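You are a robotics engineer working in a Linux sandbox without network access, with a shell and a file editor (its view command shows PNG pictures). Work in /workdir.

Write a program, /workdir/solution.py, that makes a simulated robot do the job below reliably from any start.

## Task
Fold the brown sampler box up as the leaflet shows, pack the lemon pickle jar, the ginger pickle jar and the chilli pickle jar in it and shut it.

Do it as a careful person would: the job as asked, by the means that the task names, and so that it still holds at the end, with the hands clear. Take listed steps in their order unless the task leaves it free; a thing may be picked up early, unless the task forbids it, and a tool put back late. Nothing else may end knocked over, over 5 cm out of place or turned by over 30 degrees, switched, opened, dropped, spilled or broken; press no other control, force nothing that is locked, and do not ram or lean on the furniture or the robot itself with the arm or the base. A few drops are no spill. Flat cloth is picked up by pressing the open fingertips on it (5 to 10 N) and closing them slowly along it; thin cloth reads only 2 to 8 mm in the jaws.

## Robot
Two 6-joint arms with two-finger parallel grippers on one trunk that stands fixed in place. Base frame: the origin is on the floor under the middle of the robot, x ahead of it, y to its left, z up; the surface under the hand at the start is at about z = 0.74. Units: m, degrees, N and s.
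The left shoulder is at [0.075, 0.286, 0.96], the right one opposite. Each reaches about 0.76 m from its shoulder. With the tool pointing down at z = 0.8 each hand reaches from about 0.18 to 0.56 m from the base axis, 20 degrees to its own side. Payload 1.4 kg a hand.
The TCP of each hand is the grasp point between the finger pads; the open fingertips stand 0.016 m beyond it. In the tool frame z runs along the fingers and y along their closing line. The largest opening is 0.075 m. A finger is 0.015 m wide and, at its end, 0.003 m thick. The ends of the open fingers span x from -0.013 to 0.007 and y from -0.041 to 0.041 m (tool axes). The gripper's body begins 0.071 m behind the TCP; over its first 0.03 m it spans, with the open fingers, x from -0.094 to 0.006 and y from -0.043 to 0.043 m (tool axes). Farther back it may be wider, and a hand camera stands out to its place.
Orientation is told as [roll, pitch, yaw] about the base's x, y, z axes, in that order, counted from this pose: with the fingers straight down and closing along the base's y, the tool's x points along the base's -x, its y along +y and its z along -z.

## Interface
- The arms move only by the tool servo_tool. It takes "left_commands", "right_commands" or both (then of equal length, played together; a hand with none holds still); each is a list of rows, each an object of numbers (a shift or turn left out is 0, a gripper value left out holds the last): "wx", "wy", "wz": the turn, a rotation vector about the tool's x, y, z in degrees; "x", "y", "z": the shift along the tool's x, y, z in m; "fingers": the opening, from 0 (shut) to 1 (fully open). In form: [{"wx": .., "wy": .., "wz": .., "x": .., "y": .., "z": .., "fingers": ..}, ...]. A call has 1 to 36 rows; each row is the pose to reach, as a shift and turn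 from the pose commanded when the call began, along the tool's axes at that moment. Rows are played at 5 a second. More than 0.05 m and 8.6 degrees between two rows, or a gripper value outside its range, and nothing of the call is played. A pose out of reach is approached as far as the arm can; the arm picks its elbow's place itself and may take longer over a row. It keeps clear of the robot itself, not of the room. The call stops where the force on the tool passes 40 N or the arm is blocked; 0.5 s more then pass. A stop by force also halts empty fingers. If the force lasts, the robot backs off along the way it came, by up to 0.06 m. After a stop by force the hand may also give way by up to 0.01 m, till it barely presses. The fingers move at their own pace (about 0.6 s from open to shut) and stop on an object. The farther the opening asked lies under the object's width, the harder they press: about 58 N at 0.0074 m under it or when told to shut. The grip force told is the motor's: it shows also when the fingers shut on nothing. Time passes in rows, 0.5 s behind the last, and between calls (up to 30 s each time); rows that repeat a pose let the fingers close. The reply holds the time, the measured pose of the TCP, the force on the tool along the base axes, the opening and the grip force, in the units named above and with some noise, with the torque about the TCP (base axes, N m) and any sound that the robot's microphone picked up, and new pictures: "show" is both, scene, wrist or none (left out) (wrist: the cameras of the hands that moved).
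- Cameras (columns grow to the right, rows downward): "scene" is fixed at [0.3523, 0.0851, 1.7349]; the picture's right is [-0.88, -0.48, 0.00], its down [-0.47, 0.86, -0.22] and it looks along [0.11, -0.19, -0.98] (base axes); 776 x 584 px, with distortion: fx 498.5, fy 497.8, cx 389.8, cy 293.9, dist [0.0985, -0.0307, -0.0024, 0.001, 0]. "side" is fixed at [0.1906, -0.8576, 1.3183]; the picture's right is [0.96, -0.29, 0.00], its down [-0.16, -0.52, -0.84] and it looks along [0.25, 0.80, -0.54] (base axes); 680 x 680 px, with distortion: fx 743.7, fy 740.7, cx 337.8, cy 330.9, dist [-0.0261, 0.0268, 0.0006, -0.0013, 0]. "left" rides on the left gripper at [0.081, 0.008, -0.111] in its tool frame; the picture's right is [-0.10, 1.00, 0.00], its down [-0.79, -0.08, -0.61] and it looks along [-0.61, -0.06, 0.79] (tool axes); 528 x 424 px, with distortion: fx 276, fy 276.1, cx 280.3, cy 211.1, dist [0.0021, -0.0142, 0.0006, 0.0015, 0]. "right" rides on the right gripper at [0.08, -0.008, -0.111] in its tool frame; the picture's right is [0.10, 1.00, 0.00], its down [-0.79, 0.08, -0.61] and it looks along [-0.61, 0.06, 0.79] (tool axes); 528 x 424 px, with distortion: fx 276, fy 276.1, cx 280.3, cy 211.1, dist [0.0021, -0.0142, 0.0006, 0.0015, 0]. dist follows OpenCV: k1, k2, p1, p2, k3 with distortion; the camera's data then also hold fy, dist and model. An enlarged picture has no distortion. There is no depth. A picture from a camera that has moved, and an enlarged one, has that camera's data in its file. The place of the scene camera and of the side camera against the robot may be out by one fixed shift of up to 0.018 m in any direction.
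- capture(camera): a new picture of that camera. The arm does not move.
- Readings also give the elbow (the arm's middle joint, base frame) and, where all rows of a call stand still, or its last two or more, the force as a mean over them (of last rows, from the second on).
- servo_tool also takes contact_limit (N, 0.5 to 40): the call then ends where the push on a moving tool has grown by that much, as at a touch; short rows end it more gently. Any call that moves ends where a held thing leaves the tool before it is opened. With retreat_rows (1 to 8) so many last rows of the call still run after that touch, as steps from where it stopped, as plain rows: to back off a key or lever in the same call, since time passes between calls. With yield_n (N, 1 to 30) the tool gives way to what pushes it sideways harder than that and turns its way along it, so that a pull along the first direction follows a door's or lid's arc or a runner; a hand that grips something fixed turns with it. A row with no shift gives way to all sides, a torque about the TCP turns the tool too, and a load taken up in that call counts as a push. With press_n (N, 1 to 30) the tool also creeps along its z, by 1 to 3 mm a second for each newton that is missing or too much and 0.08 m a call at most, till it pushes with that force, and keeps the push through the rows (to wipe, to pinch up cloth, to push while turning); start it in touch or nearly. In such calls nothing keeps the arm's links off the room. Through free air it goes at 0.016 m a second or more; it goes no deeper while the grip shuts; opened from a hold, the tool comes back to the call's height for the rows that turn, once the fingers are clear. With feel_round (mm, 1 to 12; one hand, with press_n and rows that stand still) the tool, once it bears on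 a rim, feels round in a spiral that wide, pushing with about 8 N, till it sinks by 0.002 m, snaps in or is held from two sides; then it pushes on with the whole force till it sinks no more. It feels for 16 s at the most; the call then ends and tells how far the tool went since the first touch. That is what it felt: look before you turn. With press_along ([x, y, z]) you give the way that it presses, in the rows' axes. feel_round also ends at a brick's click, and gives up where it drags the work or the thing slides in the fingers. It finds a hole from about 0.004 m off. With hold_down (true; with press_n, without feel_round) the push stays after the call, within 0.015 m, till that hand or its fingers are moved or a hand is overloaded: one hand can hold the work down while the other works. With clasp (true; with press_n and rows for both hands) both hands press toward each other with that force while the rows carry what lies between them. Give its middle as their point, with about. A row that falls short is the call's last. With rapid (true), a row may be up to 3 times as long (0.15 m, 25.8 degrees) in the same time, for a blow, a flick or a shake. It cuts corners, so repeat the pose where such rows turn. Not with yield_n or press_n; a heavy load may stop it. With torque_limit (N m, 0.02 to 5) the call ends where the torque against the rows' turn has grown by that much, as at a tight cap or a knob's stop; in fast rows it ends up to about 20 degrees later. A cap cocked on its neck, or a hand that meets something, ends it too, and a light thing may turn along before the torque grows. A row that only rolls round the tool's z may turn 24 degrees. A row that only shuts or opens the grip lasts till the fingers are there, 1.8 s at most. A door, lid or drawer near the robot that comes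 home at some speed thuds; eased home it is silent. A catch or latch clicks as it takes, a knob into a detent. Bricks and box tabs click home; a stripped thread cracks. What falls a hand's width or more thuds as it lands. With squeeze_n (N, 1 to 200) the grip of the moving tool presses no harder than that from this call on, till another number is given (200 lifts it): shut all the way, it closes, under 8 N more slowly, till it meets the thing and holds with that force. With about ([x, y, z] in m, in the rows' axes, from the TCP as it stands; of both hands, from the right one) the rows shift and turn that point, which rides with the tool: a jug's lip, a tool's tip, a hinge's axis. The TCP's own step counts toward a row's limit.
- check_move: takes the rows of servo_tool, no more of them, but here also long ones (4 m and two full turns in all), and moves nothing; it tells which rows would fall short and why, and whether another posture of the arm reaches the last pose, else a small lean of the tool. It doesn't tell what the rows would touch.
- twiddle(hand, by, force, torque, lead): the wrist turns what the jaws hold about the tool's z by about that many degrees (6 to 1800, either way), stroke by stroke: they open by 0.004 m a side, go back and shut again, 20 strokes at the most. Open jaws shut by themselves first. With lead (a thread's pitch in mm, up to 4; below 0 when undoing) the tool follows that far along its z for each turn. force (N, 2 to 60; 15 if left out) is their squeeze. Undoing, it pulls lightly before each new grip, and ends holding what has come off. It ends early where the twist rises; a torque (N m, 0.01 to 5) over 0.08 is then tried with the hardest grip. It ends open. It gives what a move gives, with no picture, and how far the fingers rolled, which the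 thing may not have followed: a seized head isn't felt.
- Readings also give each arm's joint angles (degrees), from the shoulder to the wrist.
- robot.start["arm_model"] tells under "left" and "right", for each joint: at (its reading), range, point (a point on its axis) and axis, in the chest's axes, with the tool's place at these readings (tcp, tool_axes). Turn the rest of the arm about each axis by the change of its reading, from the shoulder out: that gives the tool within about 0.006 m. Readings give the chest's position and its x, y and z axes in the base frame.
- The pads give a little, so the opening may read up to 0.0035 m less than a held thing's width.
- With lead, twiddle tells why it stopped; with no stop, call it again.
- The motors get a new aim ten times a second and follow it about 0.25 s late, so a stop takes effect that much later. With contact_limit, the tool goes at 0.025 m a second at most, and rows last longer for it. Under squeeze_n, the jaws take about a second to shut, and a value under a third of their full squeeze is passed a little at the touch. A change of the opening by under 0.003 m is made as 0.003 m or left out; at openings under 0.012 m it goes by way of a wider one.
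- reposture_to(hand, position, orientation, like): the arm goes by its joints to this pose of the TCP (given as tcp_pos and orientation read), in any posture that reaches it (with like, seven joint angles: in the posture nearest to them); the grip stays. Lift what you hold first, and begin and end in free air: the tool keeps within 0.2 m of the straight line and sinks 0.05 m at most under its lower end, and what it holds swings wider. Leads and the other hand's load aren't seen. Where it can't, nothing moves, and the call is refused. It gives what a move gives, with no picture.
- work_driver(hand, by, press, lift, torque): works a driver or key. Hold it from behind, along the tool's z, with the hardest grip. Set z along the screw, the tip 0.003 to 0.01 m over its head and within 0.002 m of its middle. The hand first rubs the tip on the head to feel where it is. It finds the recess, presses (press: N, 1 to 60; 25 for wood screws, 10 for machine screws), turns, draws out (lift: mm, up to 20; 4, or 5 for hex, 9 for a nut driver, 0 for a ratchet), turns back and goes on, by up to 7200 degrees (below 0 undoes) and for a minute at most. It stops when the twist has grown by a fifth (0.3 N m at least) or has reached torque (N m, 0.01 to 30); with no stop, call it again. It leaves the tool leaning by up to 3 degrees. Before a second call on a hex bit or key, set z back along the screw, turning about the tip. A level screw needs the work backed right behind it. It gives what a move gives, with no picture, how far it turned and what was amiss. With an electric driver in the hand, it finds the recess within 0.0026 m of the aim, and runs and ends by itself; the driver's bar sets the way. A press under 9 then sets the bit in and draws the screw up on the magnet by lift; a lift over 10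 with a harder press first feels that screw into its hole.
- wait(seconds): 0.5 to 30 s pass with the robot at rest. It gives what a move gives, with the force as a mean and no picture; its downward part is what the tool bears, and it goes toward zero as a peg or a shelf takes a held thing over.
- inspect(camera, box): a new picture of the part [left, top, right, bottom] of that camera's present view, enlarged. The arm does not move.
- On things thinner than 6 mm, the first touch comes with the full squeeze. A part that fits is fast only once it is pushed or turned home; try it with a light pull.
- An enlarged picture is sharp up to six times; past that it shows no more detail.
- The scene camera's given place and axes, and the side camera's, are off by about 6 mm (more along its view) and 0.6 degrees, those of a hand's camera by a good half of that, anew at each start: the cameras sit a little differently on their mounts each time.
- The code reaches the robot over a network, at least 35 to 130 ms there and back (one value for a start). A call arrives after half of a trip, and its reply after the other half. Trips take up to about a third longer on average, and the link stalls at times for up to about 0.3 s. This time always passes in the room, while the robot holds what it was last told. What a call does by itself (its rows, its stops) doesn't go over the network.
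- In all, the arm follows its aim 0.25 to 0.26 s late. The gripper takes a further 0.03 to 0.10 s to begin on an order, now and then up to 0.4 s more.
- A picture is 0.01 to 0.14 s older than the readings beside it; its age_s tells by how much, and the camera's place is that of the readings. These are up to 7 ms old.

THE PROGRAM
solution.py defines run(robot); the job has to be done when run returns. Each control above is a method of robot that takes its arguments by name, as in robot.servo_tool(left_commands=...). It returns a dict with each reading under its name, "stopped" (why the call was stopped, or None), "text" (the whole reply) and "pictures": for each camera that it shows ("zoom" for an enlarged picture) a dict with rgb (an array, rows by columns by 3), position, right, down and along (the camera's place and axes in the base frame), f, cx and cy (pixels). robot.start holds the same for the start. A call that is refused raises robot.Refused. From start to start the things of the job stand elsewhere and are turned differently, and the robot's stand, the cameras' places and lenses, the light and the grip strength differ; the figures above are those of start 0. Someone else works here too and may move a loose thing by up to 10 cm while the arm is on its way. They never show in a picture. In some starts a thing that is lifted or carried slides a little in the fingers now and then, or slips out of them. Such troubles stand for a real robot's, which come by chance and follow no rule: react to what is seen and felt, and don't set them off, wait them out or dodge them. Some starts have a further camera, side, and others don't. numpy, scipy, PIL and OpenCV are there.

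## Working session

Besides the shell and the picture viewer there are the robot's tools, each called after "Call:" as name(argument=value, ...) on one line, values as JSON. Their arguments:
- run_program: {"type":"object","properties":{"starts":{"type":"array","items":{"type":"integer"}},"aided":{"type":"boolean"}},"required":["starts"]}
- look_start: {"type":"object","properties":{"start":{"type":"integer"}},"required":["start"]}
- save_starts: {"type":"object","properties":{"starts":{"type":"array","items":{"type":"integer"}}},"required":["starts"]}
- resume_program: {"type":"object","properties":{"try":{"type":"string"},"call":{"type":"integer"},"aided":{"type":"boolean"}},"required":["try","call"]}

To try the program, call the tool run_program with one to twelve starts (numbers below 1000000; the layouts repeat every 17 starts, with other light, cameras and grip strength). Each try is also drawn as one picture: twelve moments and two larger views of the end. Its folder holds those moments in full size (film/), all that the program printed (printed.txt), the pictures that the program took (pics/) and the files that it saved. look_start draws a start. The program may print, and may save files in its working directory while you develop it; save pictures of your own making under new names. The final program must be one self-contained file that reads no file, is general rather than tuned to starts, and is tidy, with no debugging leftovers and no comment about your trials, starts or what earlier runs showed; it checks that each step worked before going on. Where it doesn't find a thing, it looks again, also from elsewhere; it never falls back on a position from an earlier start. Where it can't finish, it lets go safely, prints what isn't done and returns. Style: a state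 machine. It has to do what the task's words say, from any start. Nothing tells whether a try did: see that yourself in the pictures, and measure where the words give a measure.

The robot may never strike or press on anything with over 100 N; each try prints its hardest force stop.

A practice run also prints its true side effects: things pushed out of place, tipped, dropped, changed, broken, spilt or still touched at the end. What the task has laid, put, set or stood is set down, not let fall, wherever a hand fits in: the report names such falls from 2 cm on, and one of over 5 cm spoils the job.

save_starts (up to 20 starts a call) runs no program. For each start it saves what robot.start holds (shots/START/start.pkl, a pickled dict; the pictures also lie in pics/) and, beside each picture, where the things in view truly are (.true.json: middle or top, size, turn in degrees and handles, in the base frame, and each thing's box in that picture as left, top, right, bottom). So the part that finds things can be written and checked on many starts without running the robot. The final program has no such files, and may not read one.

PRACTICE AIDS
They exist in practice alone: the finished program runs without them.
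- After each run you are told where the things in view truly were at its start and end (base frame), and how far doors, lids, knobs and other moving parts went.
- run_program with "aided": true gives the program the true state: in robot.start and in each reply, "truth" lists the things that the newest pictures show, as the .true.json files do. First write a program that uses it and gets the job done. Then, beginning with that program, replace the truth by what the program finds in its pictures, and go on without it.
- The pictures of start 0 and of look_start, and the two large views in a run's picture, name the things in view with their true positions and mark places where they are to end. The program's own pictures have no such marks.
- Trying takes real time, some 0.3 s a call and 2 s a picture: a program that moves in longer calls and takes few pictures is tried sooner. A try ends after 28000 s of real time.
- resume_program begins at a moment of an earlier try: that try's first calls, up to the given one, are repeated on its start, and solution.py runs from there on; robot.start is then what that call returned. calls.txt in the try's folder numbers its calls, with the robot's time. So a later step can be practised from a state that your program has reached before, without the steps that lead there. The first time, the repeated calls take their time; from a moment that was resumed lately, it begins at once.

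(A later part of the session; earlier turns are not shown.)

Call:
run_program(starts=[223,236,237,227,232,226,229,231], aided=true)

```text
start 223: the program ran to its end; ended at 776 s after 351 calls; force stops 0; side effects: none; picture: runs/125_start223/film.png
truly, at the start (base frame, m): brown sampler box middle [0.342, -0.08, 0.741], turned 158.0 degrees; lemon pickle jar middle [0.546, 0.018, 0.76], turned -157.0 degrees; brown sampler box inside top [0.342, -0.082, 0.743], turned 158.0 degrees; ginger pickle jar middle [0.542, 0.15, 0.76], turned 4.0 degrees; chilli pickle jar middle [0.601, -0.056, 0.76], turned 177.0 degrees; brown sampler box right front ear middle [0.285, 0.063, 0.741], turned to -0.0 degrees (shut 90.0, open 0.0); brown sampler box back wall middle [0.302, -0.184, 0.741], turned to -0.0 degrees (shut 90.0, open 0.0); brown sampler box left back ear middle [0.4, -0.222, 0.741], turned to 0.0 degrees (shut 90.0, open 0.0); brown sampler box inner wall middle [0.404, 0.075, 0.741], turned to 0.0 degrees (shut 90.0, open 0.0); brown sampler box wall top middle [0.394, 0.049, 0.741], turned to -0.0 degrees (shut 90.0, open 0.0); brown sampler box left side middle [0.441, -0.119, 0.741], turned to 0.0 degrees (shut 90.0, open 0.0); brown sampler box front wall middle [0.383, 0.023, 0.741], turned to -0.0 degrees (shut 90.0, open 0.0); brown sampler box lid middle [0.263, -0.283, 0.741], turned to 0.0 degrees (shut 90.0, open 0.0); brown sampler box left lid wing middle [0.351, -0.321, 0.741], turned to 0.0 degrees (shut 90.0, open 0.0); brown sampler box right back ear middle [0.203, -0.145, 0.741], turned to 0.0 degrees (shut 90.0, open 0.0); brown sampler box right side middle [0.244, -0.042, 0.741], turned to 0.0 degrees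 (shut 90.0, open 0.0)
truly, at the end (base frame, m): brown sampler box middle [0.404, -0.021, 0.741], turned 165.0 degrees; lemon pickle jar middle [0.393, 0.008, 0.763], turned -132.0 degrees; brown sampler box inside top [0.403, -0.022, 0.743], turned 165.0 degrees; ginger pickle jar middle [0.45, -0.009, 0.763], turned 17.0 degrees; leaflet middle [0.467, -0.435, 0.873], turned -125.0 degrees; brown sampler box right front ear middle [0.374, 0.073, 0.766], turned to 89.6 degrees (shut 90.0, open 0.0); brown sampler box wall top middle [0.425, 0.06, 0.79], turned to 91.8 degrees (shut 90.0, open 0.0); brown sampler box front wall middle [0.426, 0.063, 0.766], turned to 89.4 degrees (shut 90.0, open 0.0); brown sampler box inner wall middle [0.424, 0.057, 0.766], turned to 87.3 degrees (shut 90.0, open 0.0); brown sampler box lid flap middle [0.423, 0.052, 0.767], turned to 85.9 degrees (shut 90.0, open 0.0); brown sampler box right side middle [0.325, 0.0, 0.766], turned to 89.6 degrees (shut 90.0, open 0.0); brown sampler box right lid wing middle [0.329, -0.006, 0.77], turned to 93.9 degrees (shut 90.0, open 0.0); brown sampler box left front ear middle [0.476, 0.047, 0.766], turned to 89.6 degrees (shut 90.0, open 0.0); brown sampler box lid middle [0.402, -0.027, 0.789], turned to 93.8 degrees (shut 90.0, open 0.0); brown sampler box back wall middle [0.382, -0.105, 0.766], turned to 87.5 degrees (shut 90.0, open 0.0); brown sampler box left back ear middle [0.435, -0.115, 0.766], turned to 89.4 degrees (shut 90.0, open 0.0)
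truly, parts that move: brown sampler box right front ear turns from 90 (shut) to 0 (open) degrees: -0 at the start, -16.4 to 90 on the way, 89.6 at the end; brown sampler box back wall turns from 90 (shut) to 0 (open) degrees: -0 at the start, -1.6 to 90.6 on the way, 87.5 at the end; brown sampler box left back ear turns from 90 (shut) to 0 (open) degrees: 0 at the start, -16 to 92.1 on the way, 89.4 at the end; brown sampler box inner wall turns from 90 (shut) to 0 (open) degrees: 0 at the start, 0 to 108.3 on the way, 87.3 at the end; brown sampler box wall top turns from 90 (shut) to 0 (open) degrees: -0 at the start, -0.4 to 91.9 on the way, 91.8 at the end; brown sampler box left side turns from 90 (shut) to 0 (open) degrees: 0 at the start, 0 to 143.3 on the way, 89.6 at the end; brown sampler box front wall turns from 90 (shut) to 0 (open) degrees: -0 at the start, -0.1 to 90.5 on the way, 89.4 at the end; brown sampler box lid turns from 90 (shut) to 0 (open) degrees: 0 at the start, -2.9 to 94.7 on the way, 93.8 at the end

start 236: the program ran to its end; ended at 834 s after 368 calls; force stops 0; side effects: none; picture: runs/125_start236/film.png
truly, at the start (base frame, m): brown sampler box middle [0.335, -0.186, 0.741], turned 141.0 degrees; lemon pickle jar middle [0.423, 0.05, 0.76], turned 86.0 degrees; brown sampler box inside top [0.334, -0.188, 0.743], turned 141.0 degrees; ginger pickle jar middle [0.6, -0.047, 0.76], turned -135.0 degrees; chilli pickle jar middle [0.476, 0.117, 0.76], turned -77.0 degrees; brown sampler box left back ear middle [0.349, -0.339, 0.741], turned to 0.0 degrees (shut 90.0, open 0.0); brown sampler box left side middle [0.418, -0.252, 0.741], turned to 0.0 degrees (shut 90.0, open 0.0); brown sampler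 box back wall middle [0.265, -0.273, 0.741], turned to -0.0 degrees (shut 90.0, open 0.0); brown sampler box right front ear middle [0.322, -0.032, 0.741], turned to -0.0 degrees (shut 90.0, open 0.0); leaflet middle [0.487, -0.485, 0.873], turned -126.0 degrees; brown sampler box left lid wing middle [0.272, -0.419, 0.741], turned to 0.0 degrees (shut 90.0, open 0.0); brown sampler box lid middle [0.199, -0.356, 0.741], turned to 0.0 degrees (shut 90.0, open 0.0); brown sampler box left front ear middle [0.488, -0.164, 0.741], turned to -0.0 degrees (shut 90.0, open 0.0); brown sampler box right back ear middle [0.183, -0.207, 0.741], turned to 0.0 degrees (shut 90.0, open 0.0); brown sampler box front wall middle [0.404, -0.099, 0.741], turned to -0.0 degrees (shut 90.0, open 0.0); brown sampler box right side middle [0.252, -0.12, 0.741], turned to 0.0 degrees (shut 90.0, open 0.0)
truly, at the end (base frame, m): brown sampler box middle [0.404, -0.022, 0.741], turned 165.0 degrees; lemon pickle jar middle [0.402, -0.058, 0.763], turned 115.0 degrees; brown sampler box inside top [0.404, -0.023, 0.743], turned 165.0 degrees; ginger pickle jar middle [0.394, 0.009, 0.763], turned 169.0 degrees; chilli pickle jar middle [0.454, -0.01, 0.763], turned -58.0 degrees; leaflet middle [0.487, -0.485, 0.873], turned -126.0 degrees; brown sampler box right front ear middle [0.376, 0.073, 0.766], turned to 89.6 degrees (shut 90.0, open 0.0); brown sampler box wall top middle [0.426, 0.059, 0.79], turned to 92.7 degrees (shut 90.0, open 0.0); brown sampler box front wall middle [0.427, 0.062, 0.766], turned to 89.4 degrees (shut 90.0, open 0.0); brown sampler box inner wall middle [0.425, 0.055, 0.766], turned to 86.7 degrees (shut 90.0, open 0.0); brown sampler box lid flap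 middle [0.424, 0.051, 0.768], turned to 86.0 degrees (shut 90.0, open 0.0); brown sampler box right side middle [0.325, 0.0, 0.766], turned to 89.7 degrees (shut 90.0, open 0.0); brown sampler box right lid wing middle [0.33, -0.005, 0.77], turned to 93.1 degrees (shut 90.0, open 0.0); brown sampler box left front ear middle [0.477, 0.045, 0.766], turned to 89.6 degrees (shut 90.0, open 0.0); brown sampler box lid middle [0.402, -0.028, 0.789], turned to 93.4 degrees (shut 90.0, open 0.0); brown sampler box back wall middle [0.381, -0.106, 0.766], turned to 87.5 degrees (shut 90.0, open 0.0)
truly, parts that move: brown sampler box left back ear turns from 90 (shut) to 0 (open) degrees: 0 at the start, -15.2 to 93.2 on the way, 89.4 at the end; brown sampler box left side turns from 90 (shut) to 0 (open) degrees: 0 at the start, 0 to 143.2 on the way, 89.7 at the end; brown sampler box back wall turns from 90 (shut) to 0 (open) degrees: -0 at the start, -1.7 to 90.6 on the way, 87.5 at the end; brown sampler box right front ear turns from 90 (shut) to 0 (open) degrees: -0 at the start, -17.6 to 90.1 on the way, 89.6 at the end; brown sampler box left lid wing turns from 90 (shut) to 0 (open) degrees: 0 at the start, 0 to 172 on the way, 95.5 at the end; brown sampler box lid turns from 90 (shut) to 0 (open) degrees: 0 at the start, -2.8 to 94.7 on the way, 93.4 at the end; brown sampler box left front ear turns from 90 (shut) to 0 (open) degrees: -0 at the start, -14.8 to 90.9 on the way, 89.6 at the end; brown sampler box right back ear turns from 90 (shut) to 0 (open) degrees: 0 at the start, -17.9 to 99.8 on the way, 89.4 at the end

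start 237: the program ran to its end; ended at 794 s after 401 calls; force stops 0; side effects: sampler front is still touched; picture: runs/125_start237/film.png
truly, at the start (base frame, m): brown sampler box middle [0.338, -0.038, 0.741], turned 142.0 degrees; lemon pickle jar middle [0.453, 0.157, 0.76], turned 134.0 degrees; brown sampler box inside top [0.337, -0.039, 0.743], turned 142.0 degrees; ginger pickle jar middle [0.55, 0.144, 0.76], turned -141.0 degrees; chilli pickle jar middle [0.661, 0.144, 0.76], turned -177.0 degrees; brown sampler box back wall middle [0.269, -0.125, 0.741], turned to -0.0 degrees (shut 90.0, open 0.0); brown sampler box left back ear middle [0.353, -0.19, 0.741], turned to 0.0 degrees (shut 90.0, open 0.0); brown sampler box left side middle [0.421, -0.103, 0.741], turned to 0.0 degrees (shut 90.0, open 0.0); brown sampler box right back ear middle [0.186, -0.059, 0.741], turned to 0.0 degrees (shut 90.0, open 0.0); brown sampler box lid middle [0.203, -0.208, 0.741], turned to 0.0 degrees (shut 90.0, open 0.0); brown sampler box right side middle [0.255, 0.028, 0.741], turned to 0.0 degrees (shut 90.0, open 0.0); brown sampler box left lid wing middle [0.277, -0.27, 0.741], turned to 0.0 degrees (shut 90.0, open 0.0); brown sampler box front wall middle [0.407, 0.05, 0.741], turned to -0.0 degrees (shut 90.0, open 0.0); brown sampler box left front ear middle [0.491, -0.015, 0.741], turned to -0.0 degrees (shut 90.0, open 0.0); brown sampler box right front ear middle [0.325, 0.116, 0.741], turned to -0.0 degrees (shut 90.0, open 0.0); brown sampler box right lid wing middle [0.126, -0.151, 0.741], turned to 0.0 degrees (shut 90.0, open 0.0)
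truly, at the end (base frame, m): brown sampler box middle [0.381, -0.041, 0.741], turned 165.0 degrees; lemon pickle jar middle [0.426, -0.027, 0.763], turned 148.0 degrees; brown sampler box inside top [0.381, -0.042, 0.743], turned 165.0 degrees; ginger pickle jar middle [0.381, -0.077, 0.763], turned -126.0 degrees; chilli pickle jar middle [0.369, -0.008, 0.763], turned -168.0 degrees; brown sampler box wall top middle [0.402, 0.04, 0.791], turned to 75.9 degrees (shut 90.0, open 0.0); brown sampler box front wall middle [0.403, 0.043, 0.766], turned to 89.6 degrees (shut 90.0, open 0.0); brown sampler box inner wall middle [0.401, 0.037, 0.768], turned to 103.0 degrees (shut 90.0, open 0.0); brown sampler box right front ear middle [0.351, 0.053, 0.767], turned to 89.6 degrees (shut 90.0, open 0.0); brown sampler box left front ear middle [0.454, 0.027, 0.767], turned to 89.6 degrees (shut 90.0, open 0.0); brown sampler box lid middle [0.335, -0.218, 0.818], turned to 39.1 degrees (shut 90.0, open 0.0); brown sampler box lid flap middle [0.326, -0.255, 0.9], turned to 68.4 degrees (shut 90.0, open 0.0); brown sampler box left lid wing middle [0.414, -0.225, 0.832], turned to 87.8 degrees (shut 90.0, open 0.0); brown sampler box right lid wing middle [0.266, -0.187, 0.832], turned to 95.6 degrees (shut 90.0, open 0.0); brown sampler box right side middle [0.302, -0.02, 0.766], turned to 88.7 degrees (shut 90.0, open 0.0); brown sampler box left side middle [0.461, -0.061, 0.766], turned to 88.7 degrees (shut 90.0, open 0.0)
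truly, parts that move: brown sampler box back wall turns from 90 (shut) to 0 (open) degrees: -0 at the start, -1.7 to 28.5 on the way, 13.8 at the end; brown sampler box left back ear turns from 90 (shut) to 0 (open) degrees: 0 at the start, -19.2 to 90.8 on the way, 88.5 at the end; brown sampler box left side turns from 90 (shut) to 0 (open) degrees: 0 at the start, 0 to 144.5 on the way, 88.7 at the end; brown sampler box right back ear turns from 90 (shut) to 0 (open) degrees: 0 at the start, -14.6 to 90.5 on the way, 88.3 at the end; brown sampler box lid turns from 90 (shut) to 0 (open) degrees: 0 at the start, -2.8 to 63.1 on the way, 39.1 at the end; brown sampler box right side turns from 90 (shut) to 0 (open) degrees: 0 at the start, 0 to 143 on the way, 88.7 at the end; brown sampler box left lid wing turns from 90 (shut) to 0 (open) degrees: 0 at the start, 0 to 161.5 on the way, 87.8 at the end; brown sampler box front wall turns from 90 (shut) to 0 (open) degrees: -0 at the start, -0 to 90.3 on the way, 89.6 at the end

start 227: the program ran to its end; ended at 930 s after 410 calls; force stops 0; side effects: none; picture: runs/125_start227/film.png
truly, at the start (base frame, m): brown sampler box middle [0.31, -0.193, 0.741], turned 141.0 degrees; lemon pickle jar middle [0.668, -0.008, 0.76], turned 36.0 degrees; brown sampler box inside top [0.309, -0.194, 0.743], turned 141.0 degrees; ginger pickle jar middle [0.493, 0.093, 0.76], turned -131.0 degrees; chilli pickle jar middle [0.538, -0.091, 0.76], turned 83.0 degrees; brown sampler box right front ear middle [0.3, -0.038, 0.741], turned to -0.0 degrees (shut 90.0, open 0.0); brown sampler box left side middle [0.392, -0.26, 0.741], turned to 0.0 degrees (shut 90.0, open 0.0); brown sampler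 box front wall middle [0.381, -0.107, 0.741], turned to -0.0 degrees (shut 90.0, open 0.0); brown sampler box left front ear middle [0.464, -0.173, 0.741], turned to -0.0 degrees (shut 90.0, open 0.0); brown sampler box back wall middle [0.24, -0.279, 0.741], turned to -0.0 degrees (shut 90.0, open 0.0); brown sampler box wall top middle [0.399, -0.085, 0.741], turned to -0.0 degrees (shut 90.0, open 0.0); brown sampler box right side middle [0.228, -0.125, 0.741], turned to 0.0 degrees (shut 90.0, open 0.0); brown sampler box left back ear middle [0.322, -0.345, 0.741], turned to 0.0 degrees (shut 90.0, open 0.0); brown sampler box inner wall middle [0.416, -0.064, 0.741], turned to 0.0 degrees (shut 90.0, open 0.0); brown sampler box right back ear middle [0.158, -0.211, 0.741], turned to 0.0 degrees (shut 90.0, open 0.0); leaflet middle [0.424, -0.474, 0.873], turned -137.0 degrees
truly, at the end (base frame, m): brown sampler box middle [0.405, -0.023, 0.741], turned 163.0 degrees; brown sampler box inside top [0.404, -0.025, 0.743], turned 163.0 degrees; ginger pickle jar middle [0.452, -0.016, 0.763], turned -109.0 degrees; chilli pickle jar middle [0.402, -0.061, 0.763], turned 115.0 degrees; leaflet middle [0.425, -0.474, 0.873], turned -137.0 degrees; brown sampler box right front ear middle [0.379, 0.072, 0.766], turned to 89.6 degrees (shut 90.0, open 0.0); brown sampler box wall top middle [0.429, 0.057, 0.79], turned to 92.2 degrees (shut 90.0, open 0.0); brown sampler box front wall middle [0.43, 0.06, 0.766], turned to 89.4 degrees (shut 90.0, open 0.0); brown sampler box inner wall middle [0.428, 0.053, 0.766], turned to 87.3 degrees (shut 90.0, open 0.0); brown sampler box lid flap middle [0.427, 0.049, 0.768], turned to 85.7 degrees (shut 90.0, open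 0.0); brown sampler box right side middle [0.327, 0.001, 0.766], turned to 89.6 degrees (shut 90.0, open 0.0); brown sampler box right lid wing middle [0.33, -0.005, 0.77], turned to 91.8 degrees (shut 90.0, open 0.0); brown sampler box left front ear middle [0.479, 0.041, 0.766], turned to 89.6 degrees (shut 90.0, open 0.0); brown sampler box lid middle [0.403, -0.03, 0.789], turned to 93.5 degrees (shut 90.0, open 0.0); brown sampler box back wall middle [0.379, -0.107, 0.766], turned to 87.5 degrees (shut 90.0, open 0.0); brown sampler box left back ear middle [0.432, -0.119, 0.766], turned to 89.4 degrees (shut 90.0, open 0.0)
truly, parts that move: brown sampler box right front ear turns from 90 (shut) to 0 (open) degrees: -0 at the start, -17.7 to 90.5 on the way, 89.6 at the end; brown sampler box left side turns from 90 (shut) to 0 (open) degrees: 0 at the start, 0 to 144.2 on the way, 89.6 at the end; brown sampler box front wall turns from 90 (shut) to 0 (open) degrees: -0 at the start, -0.1 to 90.5 on the way, 89.4 at the end; brown sampler box left front ear turns from 90 (shut) to 0 (open) degrees: -0 at the start, -18.1 to 91.2 on the way, 89.6 at the end; brown sampler box back wall turns from 90 (shut) to 0 (open) degrees: -0 at the start, -1.7 to 90.6 on the way, 87.5 at the end; brown sampler box wall top turns from 90 (shut) to 0 (open) degrees: -0 at the start, -0.4 to 92.4 on the way, 92.2 at the end; brown sampler box right side turns from 90 (shut) to 0 (open) degrees: 0 at the start, 0 to 144.1 on the way, 89.6 at the end; brown sampler box left back ear turns from 90 (shut) to 0 (open) degrees: 0 at the start, -18.4 to 94.6 on the way, 89.4 at the end

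start 232: the program ran to its end; ended at 952 s after 444 calls; force stops 0; side effects: none; picture: runs/125_start232/film.png
truly, at the start (base frame, m): brown sampler box middle [0.409, -0.085, 0.741], turned 140.0 degrees; lemon pickle jar middle [0.552, 0.082, 0.76], turned 103.0 degrees; brown sampler box inside top [0.408, -0.086, 0.743], turned 140.0 degrees; ginger pickle jar middle [0.499, 0.156, 0.76], turned -120.0 degrees; chilli pickle jar middle [0.634, 0.183, 0.76], turned 136.0 degrees; brown sampler box back wall middle [0.337, -0.17, 0.741], turned to -0.0 degrees (shut 90.0, open 0.0); brown sampler box right back ear middle [0.256, -0.102, 0.741], turned to 0.0 degrees (shut 90.0, open 0.0); brown sampler box right side middle [0.327, -0.017, 0.741], turned to 0.0 degrees (shut 90.0, open 0.0); brown sampler box lid middle [0.269, -0.251, 0.741], turned to 0.0 degrees (shut 90.0, open 0.0); brown sampler box right lid wing middle [0.193, -0.192, 0.741], turned to 0.0 degrees (shut 90.0, open 0.0); brown sampler box left back ear middle [0.419, -0.238, 0.741], turned to 0.0 degrees (shut 90.0, open 0.0); brown sampler box left side middle [0.49, -0.153, 0.741], turned to 0.0 degrees (shut 90.0, open 0.0); brown sampler box left lid wing middle [0.34, -0.315, 0.741], turned to 0.0 degrees (shut 90.0, open 0.0); brown sampler box front wall middle [0.48, 0.0, 0.741], turned to -0.0 degrees (shut 90.0, open 0.0); brown sampler box right front ear middle [0.4, 0.069, 0.741], turned to -0.0 degrees (shut 90.0, open 0.0); brown sampler box wall top middle [0.498, 0.022, 0.741], turned to -0.0 degrees (shut 90.0, open 0.0)
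truly, at the end (base frame, m): brown sampler box middle [0.401, 0.006, 0.741], turned 165.0 degrees; lemon pickle jar middle [0.448, 0.016, 0.763], turned 121.0 degrees; brown sampler box inside top [0.4, 0.004, 0.743], turned 165.0 degrees; ginger pickle jar middle [0.394, -0.032, 0.763], turned -108.0 degrees; chilli pickle jar middle [0.386, 0.036, 0.763], turned 142.0 degrees; brown sampler box wall top middle [0.423, 0.086, 0.79], turned to 92.4 degrees (shut 90.0, open 0.0); brown sampler box front wall middle [0.424, 0.09, 0.766], turned to 89.4 degrees (shut 90.0, open 0.0); brown sampler box inner wall middle [0.422, 0.083, 0.766], turned to 86.7 degrees (shut 90.0, open 0.0); brown sampler box lid flap middle [0.42, 0.078, 0.767], turned to 86.1 degrees (shut 90.0, open 0.0); brown sampler box right front ear middle [0.372, 0.1, 0.766], turned to 89.6 degrees (shut 90.0, open 0.0); brown sampler box left front ear middle [0.473, 0.073, 0.766], turned to 89.6 degrees (shut 90.0, open 0.0); brown sampler box lid middle [0.399, -0.001, 0.789], turned to 93.6 degrees (shut 90.0, open 0.0); brown sampler box right lid wing middle [0.326, 0.022, 0.77], turned to 93.2 degrees (shut 90.0, open 0.0); brown sampler box right side middle [0.322, 0.027, 0.766], turned to 89.7 degrees (shut 90.0, open 0.0); brown sampler box left lid wing middle [0.474, -0.018, 0.77], turned to 89.1 degrees (shut 90.0, open 0.0); brown sampler box left side middle [0.479, -0.016, 0.766], turned to 89.7 degrees (shut 90.0, open 0.0)
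truly, parts that move: brown sampler box back wall turns from 90 (shut) to 0 (open) degrees: -0 at the start, -1.8 to 90.7 on the way, 87.5 at the end; brown sampler box right back ear turns from 90 (shut) to 0 (open) degrees: 0 at the start, -16.9 to 117.7 on the way, 89.4 at the end; brown sampler box right side turns from 90 (shut) to 0 (open) degrees: 0 at the start, 0 to 143.6 on the way, 89.7 at the end; brown sampler box lid turns from 90 (shut) to 0 (open) degrees: 0 at the start, -3 to 94.7 on the way, 93.6 at the end; brown sampler box right lid wing turns from 90 (shut) to 0 (open) degrees: 0 at the start, 0 to 172 on the way, 93.2 at the end; brown sampler box left back ear turns from 90 (shut) to 0 (open) degrees: 0 at the start, -20.3 to 97 on the way, 89.7 at the end; brown sampler box left side turns from 90 (shut) to 0 (open) degrees: 0 at the start, 0 to 144.9 on the way, 89.7 at the end; brown sampler box left lid wing turns from 90 (shut) to 0 (open) degrees: 0 at the start, 0 to 162.5 on the way, 89.1 at the end

start 226: the program ran to its end; ended at 924 s after 417 calls; force stops 0; side effects: none; picture: runs/125_start226/film.png
truly, at the start (base frame, m): brown sampler box middle [0.308, -0.092, 0.741], turned 136.0 degrees; lemon pickle jar middle [0.474, 0.193, 0.76], turned 18.0 degrees; brown sampler box inside top [0.307, -0.093, 0.743], turned 136.0 degrees; ginger pickle jar middle [0.609, 0.067, 0.76], turned -161.0 degrees; chilli pickle jar middle [0.706, 0.008, 0.76], turned -179.0 degrees; brown sampler box left side middle [0.385, -0.165, 0.741], turned to 0.0 degrees (shut 90.0, open 0.0); brown sampler box left back ear middle [0.308, -0.245, 0.741], turned to 0.0 degrees (shut 90.0, open 0.0); brown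 sampler box right front ear middle [0.309, 0.063, 0.741], turned to -0.0 degrees (shut 90.0, open 0.0); brown sampler box back wall middle [0.231, -0.172, 0.741], turned to -0.0 degrees (shut 90.0, open 0.0); brown sampler box inner wall middle [0.423, 0.029, 0.741], turned to 0.0 degrees (shut 90.0, open 0.0); brown sampler box left front ear middle [0.462, -0.083, 0.741], turned to -0.0 degrees (shut 90.0, open 0.0); brown sampler box wall top middle [0.404, 0.009, 0.741], turned to -0.0 degrees (shut 90.0, open 0.0); brown sampler box front wall middle [0.385, -0.011, 0.741], turned to -0.0 degrees (shut 90.0, open 0.0); brown sampler box left lid wing middle [0.226, -0.317, 0.741], turned to 0.0 degrees (shut 90.0, open 0.0); brown sampler box right side middle [0.231, -0.018, 0.741], turned to 0.0 degrees (shut 90.0, open 0.0); brown sampler box lid middle [0.158, -0.249, 0.741], turned to 0.0 degrees (shut 90.0, open 0.0)
truly, at the end (base frame, m): brown sampler box middle [0.406, -0.013, 0.741], turned 164.0 degrees; lemon pickle jar middle [0.453, -0.001, 0.763], turned 28.0 degrees; brown sampler box inside top [0.405, -0.015, 0.743], turned 164.0 degrees; ginger pickle jar middle [0.402, -0.049, 0.763], turned -144.0 degrees; chilli pickle jar middle [0.397, 0.017, 0.763], turned -160.0 degrees; brown sampler box right front ear middle [0.378, 0.081, 0.766], turned to 89.6 degrees (shut 90.0, open 0.0); brown sampler box wall top middle [0.428, 0.067, 0.791], turned to 82.1 degrees (shut 90.0, open 0.0); brown sampler box front wall middle [0.429, 0.07, 0.766], turned to 89.5 degrees (shut 90.0, open 0.0); brown sampler box inner wall middle [0.427, 0.064, 0.767], turned to 97.0 degrees (shut 90.0, open 0.0); brown sampler box lid flap middle [0.426, 0.059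, 0.764], turned to 85.0 degrees (shut 90.0, open 0.0); brown sampler box right side middle [0.327, 0.009, 0.766], turned to 89.6 degrees (shut 90.0, open 0.0); leaflet middle [0.57, -0.363, 0.873], turned -116.0 degrees; brown sampler box right lid wing middle [0.331, 0.003, 0.768], turned to 93.8 degrees (shut 90.0, open 0.0); brown sampler box left front ear middle [0.479, 0.053, 0.766], turned to 89.6 degrees (shut 90.0, open 0.0); brown sampler box lid middle [0.404, -0.02, 0.787], turned to 94.7 degrees (shut 90.0, open 0.0); brown sampler box back wall middle [0.382, -0.097, 0.766], turned to 87.6 degrees (shut 90.0, open 0.0)
truly, parts that move: brown sampler box left side turns from 90 (shut) to 0 (open) degrees: 0 at the start, 0 to 144.5 on the way, 89.6 at the end; brown sampler box left back ear turns from 90 (shut) to 0 (open) degrees: 0 at the start, -19.2 to 97.6 on the way, 89.5 at the end; brown sampler box right front ear turns from 90 (shut) to 0 (open) degrees: -0 at the start, -15.1 to 90.1 on the way, 89.6 at the end; brown sampler box back wall turns from 90 (shut) to 0 (open) degrees: -0 at the start, -1.6 to 90.7 on the way, 87.6 at the end; brown sampler box inner wall turns from 90 (shut) to 0 (open) degrees: 0 at the start, 0 to 109.9 on the way, 97 at the end; brown sampler box left front ear turns from 90 (shut) to 0 (open) degrees: -0 at the start, -18.8 to 90.9 on the way, 89.6 at the end; brown sampler box wall top turns from 90 (shut) to 0 (open) degrees: -0 at the start, -0.4 to 82.2 on the way, 82.1 at the end; brown sampler box front wall turns from 90 (shut) to 0 (open) degrees: -0 at the start, -0 to 90.5 on the way, 89.5 at the end

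start 229: the program ran to its end; ended at 768 s after 361 calls; force stops 1, the hardest at 40 N; side effects: none; picture: runs/125_start229/film.png
truly, at the start (base frame, m): brown sampler box middle [0.323, -0.123, 0.741], turned 142.0 degrees; lemon pickle jar middle [0.524, 0.084, 0.76], turned -119.0 degrees; brown sampler box inside top [0.322, -0.124, 0.743], turned 142.0 degrees; ginger pickle jar middle [0.63, 0.023, 0.76], turned 20.0 degrees; chilli pickle jar middle [0.655, -0.084, 0.76], turned -9.0 degrees; brown sampler box right front ear middle [0.308, 0.031, 0.741], turned to -0.0 degrees (shut 90.0, open 0.0); brown sampler box right side middle [0.239, -0.058, 0.741], turned to 0.0 degrees (shut 90.0, open 0.0); brown sampler box back wall middle [0.255, -0.211, 0.741], turned to -0.0 degrees (shut 90.0, open 0.0); brown sampler box left back ear middle [0.34, -0.275, 0.741], turned to 0.0 degrees (shut 90.0, open 0.0); brown sampler box front wall middle [0.391, -0.035, 0.741], turned to -0.0 degrees (shut 90.0, open 0.0); brown sampler box right back ear middle [0.172, -0.146, 0.741], turned to 0.0 degrees (shut 90.0, open 0.0); brown sampler box wall top middle [0.408, -0.013, 0.741], turned to -0.0 degrees (shut 90.0, open 0.0); brown sampler box left side middle [0.407, -0.188, 0.741], turned to 0.0 degrees (shut 90.0, open 0.0); brown sampler box inner wall middle [0.425, 0.009, 0.741], turned to 0.0 degrees (shut 90.0, open 0.0); brown sampler box lid middle [0.191, -0.295, 0.741], turned to 0.0 degrees (shut 90.0, open 0.0); brown sampler box left lid wing middle [0.265, -0.356, 0.741], turned to 0.0 degrees (shut 90.0, open 0.0)
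truly, at the end (base frame, m): brown sampler box middle [0.403, -0.02, 0.741], turned 166.0 degrees; lemon pickle jar middle [0.446, -0.009, 0.763], turned -100.0 degrees; brown sampler box inside top [0.402, -0.022, 0.743], turned 166.0 degrees; ginger pickle jar middle [0.39, 0.008, 0.763], turned 40.0 degrees; chilli pickle jar middle [0.404, -0.058, 0.763], turned -34.0 degrees; brown sampler box right front ear middle [0.372, 0.074, 0.766], turned to 89.6 degrees (shut 90.0, open 0.0); brown sampler box wall top middle [0.423, 0.061, 0.791], turned to 78.5 degrees (shut 90.0, open 0.0); brown sampler box front wall middle [0.424, 0.064, 0.766], turned to 89.5 degrees (shut 90.0, open 0.0); brown sampler box inner wall middle [0.422, 0.057, 0.768], turned to 100.5 degrees (shut 90.0, open 0.0); brown sampler box lid flap middle [0.421, 0.053, 0.764], turned to 85.0 degrees (shut 90.0, open 0.0); brown sampler box right side middle [0.324, 0.0, 0.766], turned to 89.7 degrees (shut 90.0, open 0.0); brown sampler box right lid wing middle [0.328, -0.006, 0.768], turned to 93.6 degrees (shut 90.0, open 0.0); brown sampler box left front ear middle [0.474, 0.048, 0.766], turned to 89.6 degrees (shut 90.0, open 0.0); leaflet middle [0.602, -0.399, 0.873], turned -147.0 degrees; brown sampler box lid middle [0.401, -0.027, 0.787], turned to 94.7 degrees (shut 90.0, open 0.0); brown sampler box back wall middle [0.381, -0.105, 0.766], turned to 87.6 degrees (shut 90.0, open 0.0)
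truly, parts that move: brown sampler box right front ear turns from 90 (shut) to 0 (open) degrees: -0 at the start, -16.9 to 90 on the way, 89.6 at the end; brown sampler box right side turns from 90 (shut) to 0 (open) degrees: 0 at the start, 0 to 143.7 on the way, 89.7 at the end; brown sampler box back wall turns from 90 (shut) to 0 (open) degrees: -0 at the start, -1.7 to 90.6 on the way, 87.6 at the end; brown sampler box left back ear turns from 90 (shut) to 0 (open) degrees: 0 at the start, -19.7 to 93.4 on the way, 89.4 at the end; brown sampler box front wall turns from 90 (shut) to 0 (open) degrees: -0 at the start, -0.1 to 90.5 on the way, 89.5 at the end; brown sampler box right back ear turns from 90 (shut) to 0 (open) degrees: 0 at the start, -17.2 to 112.3 on the way, 89.4 at the end; brown sampler box wall top turns from 90 (shut) to 0 (open) degrees: -0 at the start, -0.4 to 89.3 on the way, 78.5 at the end; brown sampler box left side turns from 90 (shut) to 0 (open) degrees: 0 at the start, 0 to 144.7 on the way, 89.7 at the end

start 231: the program ran to its end; ended at 942 s after 430 calls; force stops 0; side effects: sampler front is still touched; picture: runs/125_start231/film.png
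truly, at the start (base frame, m): brown sampler box middle [0.443, 0.019, 0.741], turned 140.0 degrees; lemon pickle jar middle [0.639, 0.212, 0.76], turned -66.0 degrees; brown sampler box inside top [0.442, 0.018, 0.743], turned 140.0 degrees; ginger pickle jar middle [0.679, 0.127, 0.76], turned 172.0 degrees; chilli pickle jar middle [0.747, -0.003, 0.76], turned -141.0 degrees; brown sampler box right front ear middle [0.434, 0.173, 0.741], turned to -0.0 degrees (shut 90.0, open 0.0); brown sampler box lid middle [0.305, -0.148, 0.741], turned to 0.0 degrees (shut 90.0, open 0.0); brown sampler box right side middle [0.362, 0.087, 0.741], turned to 0.0 degrees (shut 90.0, open 0.0); brown sampler box back wall middle [0.372, -0.067, 0.741], turned to -0.0 degrees (shut 90.0, open 0.0); brown sampler box right lid wing middle [0.229, -0.089, 0.741], turned to 0.0 degrees (shut 90.0, open 0.0); brown sampler box right back ear middle [0.291, 0.001, 0.741], turned to 0.0 degrees (shut 90.0, open 0.0); brown sampler box left lid wing middle [0.377, -0.212, 0.741], turned to 0.0 degrees (shut 90.0, open 0.0); brown sampler box front wall middle [0.514, 0.105, 0.741], turned to -0.0 degrees (shut 90.0, open 0.0); brown sampler box wall top middle [0.532, 0.126, 0.741], turned to -0.0 degrees (shut 90.0, open 0.0); brown sampler box left back ear middle [0.454, -0.134, 0.741], turned to 0.0 degrees (shut 90.0, open 0.0); brown sampler box lid flap middle [0.24, -0.226, 0.741], turned to 0.0 degrees (shut 90.0, open 0.0)
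truly, at the end (base frame, m): brown sampler box middle [0.395, -0.036, 0.741], turned 157.0 degrees; lemon pickle jar middle [0.438, -0.029, 0.763], turned -70.0 degrees; brown sampler box inside top [0.394, -0.038, 0.743], turned 157.0 degrees; ginger pickle jar middle [0.384, -0.073, 0.763], turned 175.0 degrees; chilli pickle jar middle [0.386, -0.005, 0.763], turned -169.0 degrees; brown sampler box wall top middle [0.427, 0.041, 0.791], turned to 77.8 degrees (shut 90.0, open 0.0); brown sampler box front wall middle [0.428, 0.044, 0.766], turned to 89.6 degrees (shut 90.0, open 0.0); brown sampler box inner wall middle [0.425, 0.037, 0.768], turned to 101.2 degrees (shut 90.0, open 0.0); brown sampler box right front ear middle [0.378, 0.061, 0.767], turned to 89.6 degrees (shut 90.0, open 0.0); brown sampler box left front ear middle [0.476, 0.02, 0.767], turned to 89.6 degrees (shut 90.0, open 0.0); brown sampler box lid middle [0.323, -0.206, 0.818], turned to 38.2 degrees (shut 90.0, open 0.0); brown sampler box lid flap middle [0.307, -0.243, 0.9], turned to 66.8 degrees (shut 90.0, open 0.0); brown sampler box left lid wing middle [0.397, -0.223, 0.832], turned to 96.8 degrees (shut 90.0, open 0.0); brown sampler box right lid wing middle [0.256, -0.164, 0.832], turned to 86.8 degrees (shut 90.0, open 0.0); brown sampler box right side middle [0.319, -0.004, 0.766], turned to 88.7 degrees (shut 90.0, open 0.0); brown sampler box left side middle [0.47, -0.068, 0.766], turned to 88.7 degrees (shut 90.0, open 0.0)
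truly, parts that move: brown sampler box right front ear turns from 90 (shut) to 0 (open) degrees: -0 at the start, -17.3 to 89.9 on the way, 89.6 at the end; brown sampler box lid turns from 90 (shut) to 0 (open) degrees: 0 at the start, -2.8 to 64.2 on the way, 38.2 at the end; brown sampler box right side turns from 90 (shut) to 0 (open) degrees: 0 at the start, 0 to 143.9 on the way, 88.7 at the end; brown sampler box back wall turns from 90 (shut) to 0 (open) degrees: -0 at the start, -1.7 to 28.6 on the way, 14 at the end; brown sampler box right lid wing turns from 90 (shut) to 0 (open) degrees: 0 at the start, 0 to 159 on the way, 86.8 at the end; brown sampler box right back ear turns from 90 (shut) to 0 (open) degrees: 0 at the start, -17.6 to 104.5 on the way, 88.2 at the end; brown sampler box left lid wing turns from 90 (shut) to 0 (open) degrees: 0 at the start, 0 to 172 on the way, 96.8 at the end; brown sampler box front wall turns from 90 (shut) to 0 (open) degrees: -0 at the start, -0 to 90.4 on the way, 89.6 at the end
```

```bash
cd /workdir; python3 br.py 125 | cut -c1-250
```

```text
## 125_start223 L2 su0 ct18 ct41 c c c p b70 c c c p b105 be110 fe130 ro153 lo179 bw187 cl198 wi212 fl250 pa268 pa285 pa301 pa317 ll320 tf331 pl338 in345 ['END call 351 t776 cpu159']
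   ! leaflet [ 385. -380.  -32.]
   ! pinch_wall:1811 stopped in row 6 (right hand): the held thing left the tool
   ! pinch_wall:1811 stopped in row 2 (right hand): the held thing left the tool
   ! fold_ear:1867 the right forearm leant on something, up to 7 N
   ! squeeze_wing:2129 stopped in row 12 (right hand): the held thing left the tool
   ! squeeze_wing:2129 stopped in row 13 (right hand): the held thing left the tool
The box is folded, packed and shut.
## 125_start226 L5 su0 ct18 ct30 c c c p b59 c c c p b94 be99 REC121 ct138 be139 fe160 ro183 lo209 bw217 cl228 wi242 fl277 pa294 pa301 pa317 pa333 pa349 ll352 tf363 REC372 ct386 ll386 tf397 pl404 in411 ['END call 417 t924 cpu206']
   ! leaflet [ 484. -323.  -25.]
   ! pinch_wall:1811 stopped in row 7 (right hand): the held thing left the tool
   ! pinch_wall:1811 stopped in row 1 (right hand): the held thing left the tool
  a34 LRS fold_ear:1869 0:21.4/0.57 15:21.4/0.59 [NBea 92] Nwa=76-2 NBea=90+2 box(423 -56 55 t0)
  a38 LRS fold_ear:1869 0:19.9/0.59 15:21.3/0.57 [FBea 74] Fwa=76-4 FBea=90-16
TROUBLE the far back ear does not stay in [('back_ears', 1843), ('fold_ear', 1869)]
  a41-43 
  a141 LS tuck_flap:2245 0:27.9/0.74 [bac 59] [lid 54] [fla 56] bac=57+2 lid=57-2 fla=53+3 box(399 -21 75 t0)
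TROUBLE the flap did not go in [('tuck_flap', 2246)]
  a143-145 
The box is folded, packed and shut.
## 125_start227 L6 su0 ct18 ct40 c c c p b69 c c c c p b111 be116 fe135 ro158 lo184 bw190 cl201 wi215 fl253 pa273 pa299 pa316 pa332 ll335 tf346 REC356 ct379 ll379 tf390 pl397 in404 ['END call 410 t930 cpu200']
   ! leaflet [ 358. -404.  -46.]
   ! squeeze_wing:2129 stopped in row 11 (right hand): the held thing left the tool
  a136 LS tuck_flap:2245 0:26.4/0.71 [bac 57] [lid 55] [fla 62] bac=56+1 lid=57-2 fla=54+8 Fwi=94+6 box(405 -26 70 t0)
TROUBLE the flap did not go in [('tuck_flap', 2246)]
  a138-140 
The box is folded, packed and shut.
## 125_start229 L8 su0 ct18 ct30 c REC41 ct55 c c c p b87 c c c p b120 be125 fe144 ro167 lo193 bw201 cl212 wi226 fl262 pa279 pa295 pa311 pa327 ll330 tf341 pl348 in355 ['END call 361 t768 cpu157']
   ! leaflet [ 550. -314.  -57.]
  a10 SR approach<claw_wall:1788 0:13.5/0.76 err(2 4 0.7)
   ! claw_wall:1799 stopped in row 1 (right hand): the force on the tool passed its limit at 40 N
TROUBLE stopped in row 1 (right hand): the force on the tool passed its limit at 40 N (the readings are from after the stop); the commanded pose is now the measured one [('claw_wall', 1799), ('go', 1170)]
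  a12-14 
   ! claw_wall:1801 stopped in row 6 (right hand): the held thing left the tool
The box is folded, packed and shut.
## 125_start231 L10 su0 ct18 PULL19 ct27 c c c p b59 c c c p b94 be99 fe119 ro143 lo169 bw177 cl188 wi202 fl247 pa272 pa298 pa314 pa325 pa341 ll345 REC352 ct367 ll367 REC374 ct398 ll398 REC405 ct420 ll420 ['END call 429 t942 cpu201']
   ! leaflet [ 565. -215.  -63.]
   ! claw_wall:1801 stopped in row 8 (right hand): the held thing left the tool
   ! claw_wall:1801 stopped in row 5 (right hand): the held thing left the tool
   ! pinch_wall:1811 stopped in row 6 (right hand): the held thing left the tool
   ! squeeze_wing:2129 stopped in row 12 (right hand): the held thing left the tool
   ! flap:2155 right hand OOR: row 23 (row 23: the arm would meet the robot's body; short by 0.005 m and 2.0 degrees)
  a133 L approach<lower_lid:2212 0:8.9/0.80 NBea=88-1
   ! travel<approach:1271 right hand OOR: row 16 (row 16: the arm would meet the robot's body; short by 0.024 m and 7.0 degrees)
TROUBLE a pose is out of reach [('lower_lid', 2216), ('approach', 1271), ('travel', 1186), ('go', 1170)]
  a134-136  box(398 -34 67 t0) err(3 1 0.1)
   ! travel<approach:1271 right hand OOR: row 16 (row 16: the arm would meet the robot's body; short by 0.028 m and 6.0 degrees)
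TROUBLE a pose is out of reach [('lower_lid', 2216), ('approach', 1271), ('travel', 1186), ('go', 1170)]
  a141-143  box(397 -38 67 t0) err(3 1 0.3)
   ! travel<approach:1271 right hand OOR: row 23 (row 23: the arm would meet the robot's body; short by 0.025 m and 5.0 degrees)
TROUBLE a pose is out of reach [('lower_lid', 2216), ('approach', 1271), ('travel', 1186), ('go', 1170)]
  a151-153 
   ! travel<approach:1271 right hand OOR: row 17 (row 17: the arm would meet the robot's body; short by 0.004 m and 1.0 degrees)
  a158 R approach<lower_lid:2216 0:8.9/0.98 fla=67+2 box(395 -36 67 t0) err(2 0 -0.0)
   ! lower_lid:2217 right hand OOR: row 1 (row 1: the arm would meet the robot's body; short by 0.019 m and 3.0 degrees)
TROUBLE a pose is out of reach [('lower_lid', 2217), ('go', 1170)]
  a159-161 
## 125_start232 L11 su0 ct18 ct30 c c c p b59 c c c c p b101 be106 REC121 ct138 ct150 be151 REC159 ct177 be178 REC186 ct204 be205 fe224 ro247 lo273 bw283 cl294 wi308 fl343 pa360 pa376 pa392 pa408 ll411 tf422 pl429 in436 ['END call 444 t948 cpu210']
   ! leaflet [ 541. -245.  -62.]
  a35 R approach<fold_ear:1866 0:4.4/0.59 15:3.7/0.53
  a36 LRS fold_ear:1869 0:23.4/0.57 15:26.1/0.67 [NBea 74] Nwa=70-2 NBea=90-16
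TROUBLE the near back ear does not stay in [('back_ears', 1843), ('fold_ear', 1869)]
  a39-41 
   ! travel<approach:1271 right hand OOR: row 20 (row 20: the arm would meet the robot's body; short by 0.009 m and 4.0 degrees)
TROUBLE a pose is out of reach [('back_ears', 1843), ('fold_ear', 1866), ('approach', 1271), ('travel', 1186), ('go', 1170)]
  a53-55 
  a62 L approach<hold_down:1291 0:1.4/0.59 15:1.3/0.58
   ! travel<approach:1271 right hand OOR: row 27 (row 27: the arm would meet the robot's body; short by 0.009 m and 2.0 degrees)
TROUBLE a pose is out of reach [('back_ears', 1843), ('fold_ear', 1866), ('approach', 1271), ('travel', 1186), ('go', 1170)]
  a63-65 
   ! travel<approach:1271 right hand OOR: row 20 (row 20: the arm would meet the robot's body; short by 0.008 m and 4.0 degrees)
  a163 LS inspect:2281 0:26.3/0.93 [bac 85] [lid 89] [fla 88] top=92-15 inn=87+15 Nwa=90-3
TROUBLE the lid does not stay shut [('inspect', 2282)]
  a165-167 
## 125_start236 L15 su0 ct18 ct52 c c c p b83 c c c p b118 be123 fe143 ro166 lo192 bw200 cl211 wi225 fl268 pa285 pa302 pa318 pa334 ll337 tf348 pl355 in362 ['END call 368 t834 cpu167']
   ! leaflet [ 403. -431.  -35.]
   ! claw_wall:1801 stopped in row 13 (right hand): the held thing left the tool
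   ! pinch_wall:1811 stopped in row 6 (right hand): the held thing left the tool
The box is folded, packed and shut.
## 125_start237 L16 su0 ct19 ct31 c c c p b62 c c c p b99 be104 fe125 ro148 lo174 bw186 cl197 wi211 fl246 pa263 pa279 pa296 pa313 ll316 REC325 ct340 ll340 REC349 ct364 ll364 REC373 ct388 ll388 ['END call 397 t794 cpu171']
   ! leaflet [ 550. -236.  -54.]
   ! pinch_wall:1811 stopped in row 7 (right hand): the held thing left the tool
   ! pinch_wall:1811 stopped in row 7 (right hand): the held thing left the tool
   ! pinch_wall:1811 stopped in row 2 (right hand): the held thing left the tool
   ! travel<approach:1271 right hand OOR: row 17 (row 17: the arm would meet the robot's body; short by 0.006 m and 3.0 degrees)
  a117 R approach<lower_lid:2216 0:3.9/0.93 box(383 -32 75 t0) err(8 6 0.3)
   ! lower_lid:2217 right hand OOR: row 1 (row 1: the arm would meet the robot's body; short by 0.027 m and 4.0 degrees)
TROUBLE a pose is out of reach [('lower_lid', 2217), ('go', 1170)]
  a118-120 
   ! travel<approach:1271 right hand OOR: row 18 (row 18: the arm would meet the robot's body; short by 0.004 m and 2.0 degrees)
  a125 R approach<lower_lid:2216 0:9.4/0.98 box(383 -35 75 t0) err(7 5 0.5)
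   ! lower_lid:2217 right hand OOR: row 1 (row 1: the arm would meet the robot's body; short by 0.024 m and 4.0 degrees)
TROUBLE a pose is out of reach [('lower_lid', 2217), ('go', 1170)]
  a126-128 
   ! travel<approach:1271 right hand OOR: row 16 (row 16: the arm would meet the robot's body; short by 0.006 m and 3.0 degrees)
   ! lower_lid:2217 right hand OOR: row 1 (row 1: the arm would meet the robot's body; short by 0.028 m and 4.0 degrees)
TROUBLE a pose is out of reach [('lower_lid', 2217), ('go', 1170)]
  a134-136 
   ! travel<approach:1271 right hand OOR: row 14 (row 14: the arm would meet the robot's body; short by 0.004 m and 1.0 degrees)
  a141 R approach<lower_lid:2216 0:8.9/0.98 box(381 -41 75 t0)
   ! lower_lid:2217 right hand OOR: row 1 (row 1: the arm would meet the robot's body; short by 0.024 m and 4.0 degrees)
TROUBLE a pose is out of reach [('lower_lid', 2217), ('go', 1170)]
  a142-144 
00:58
```

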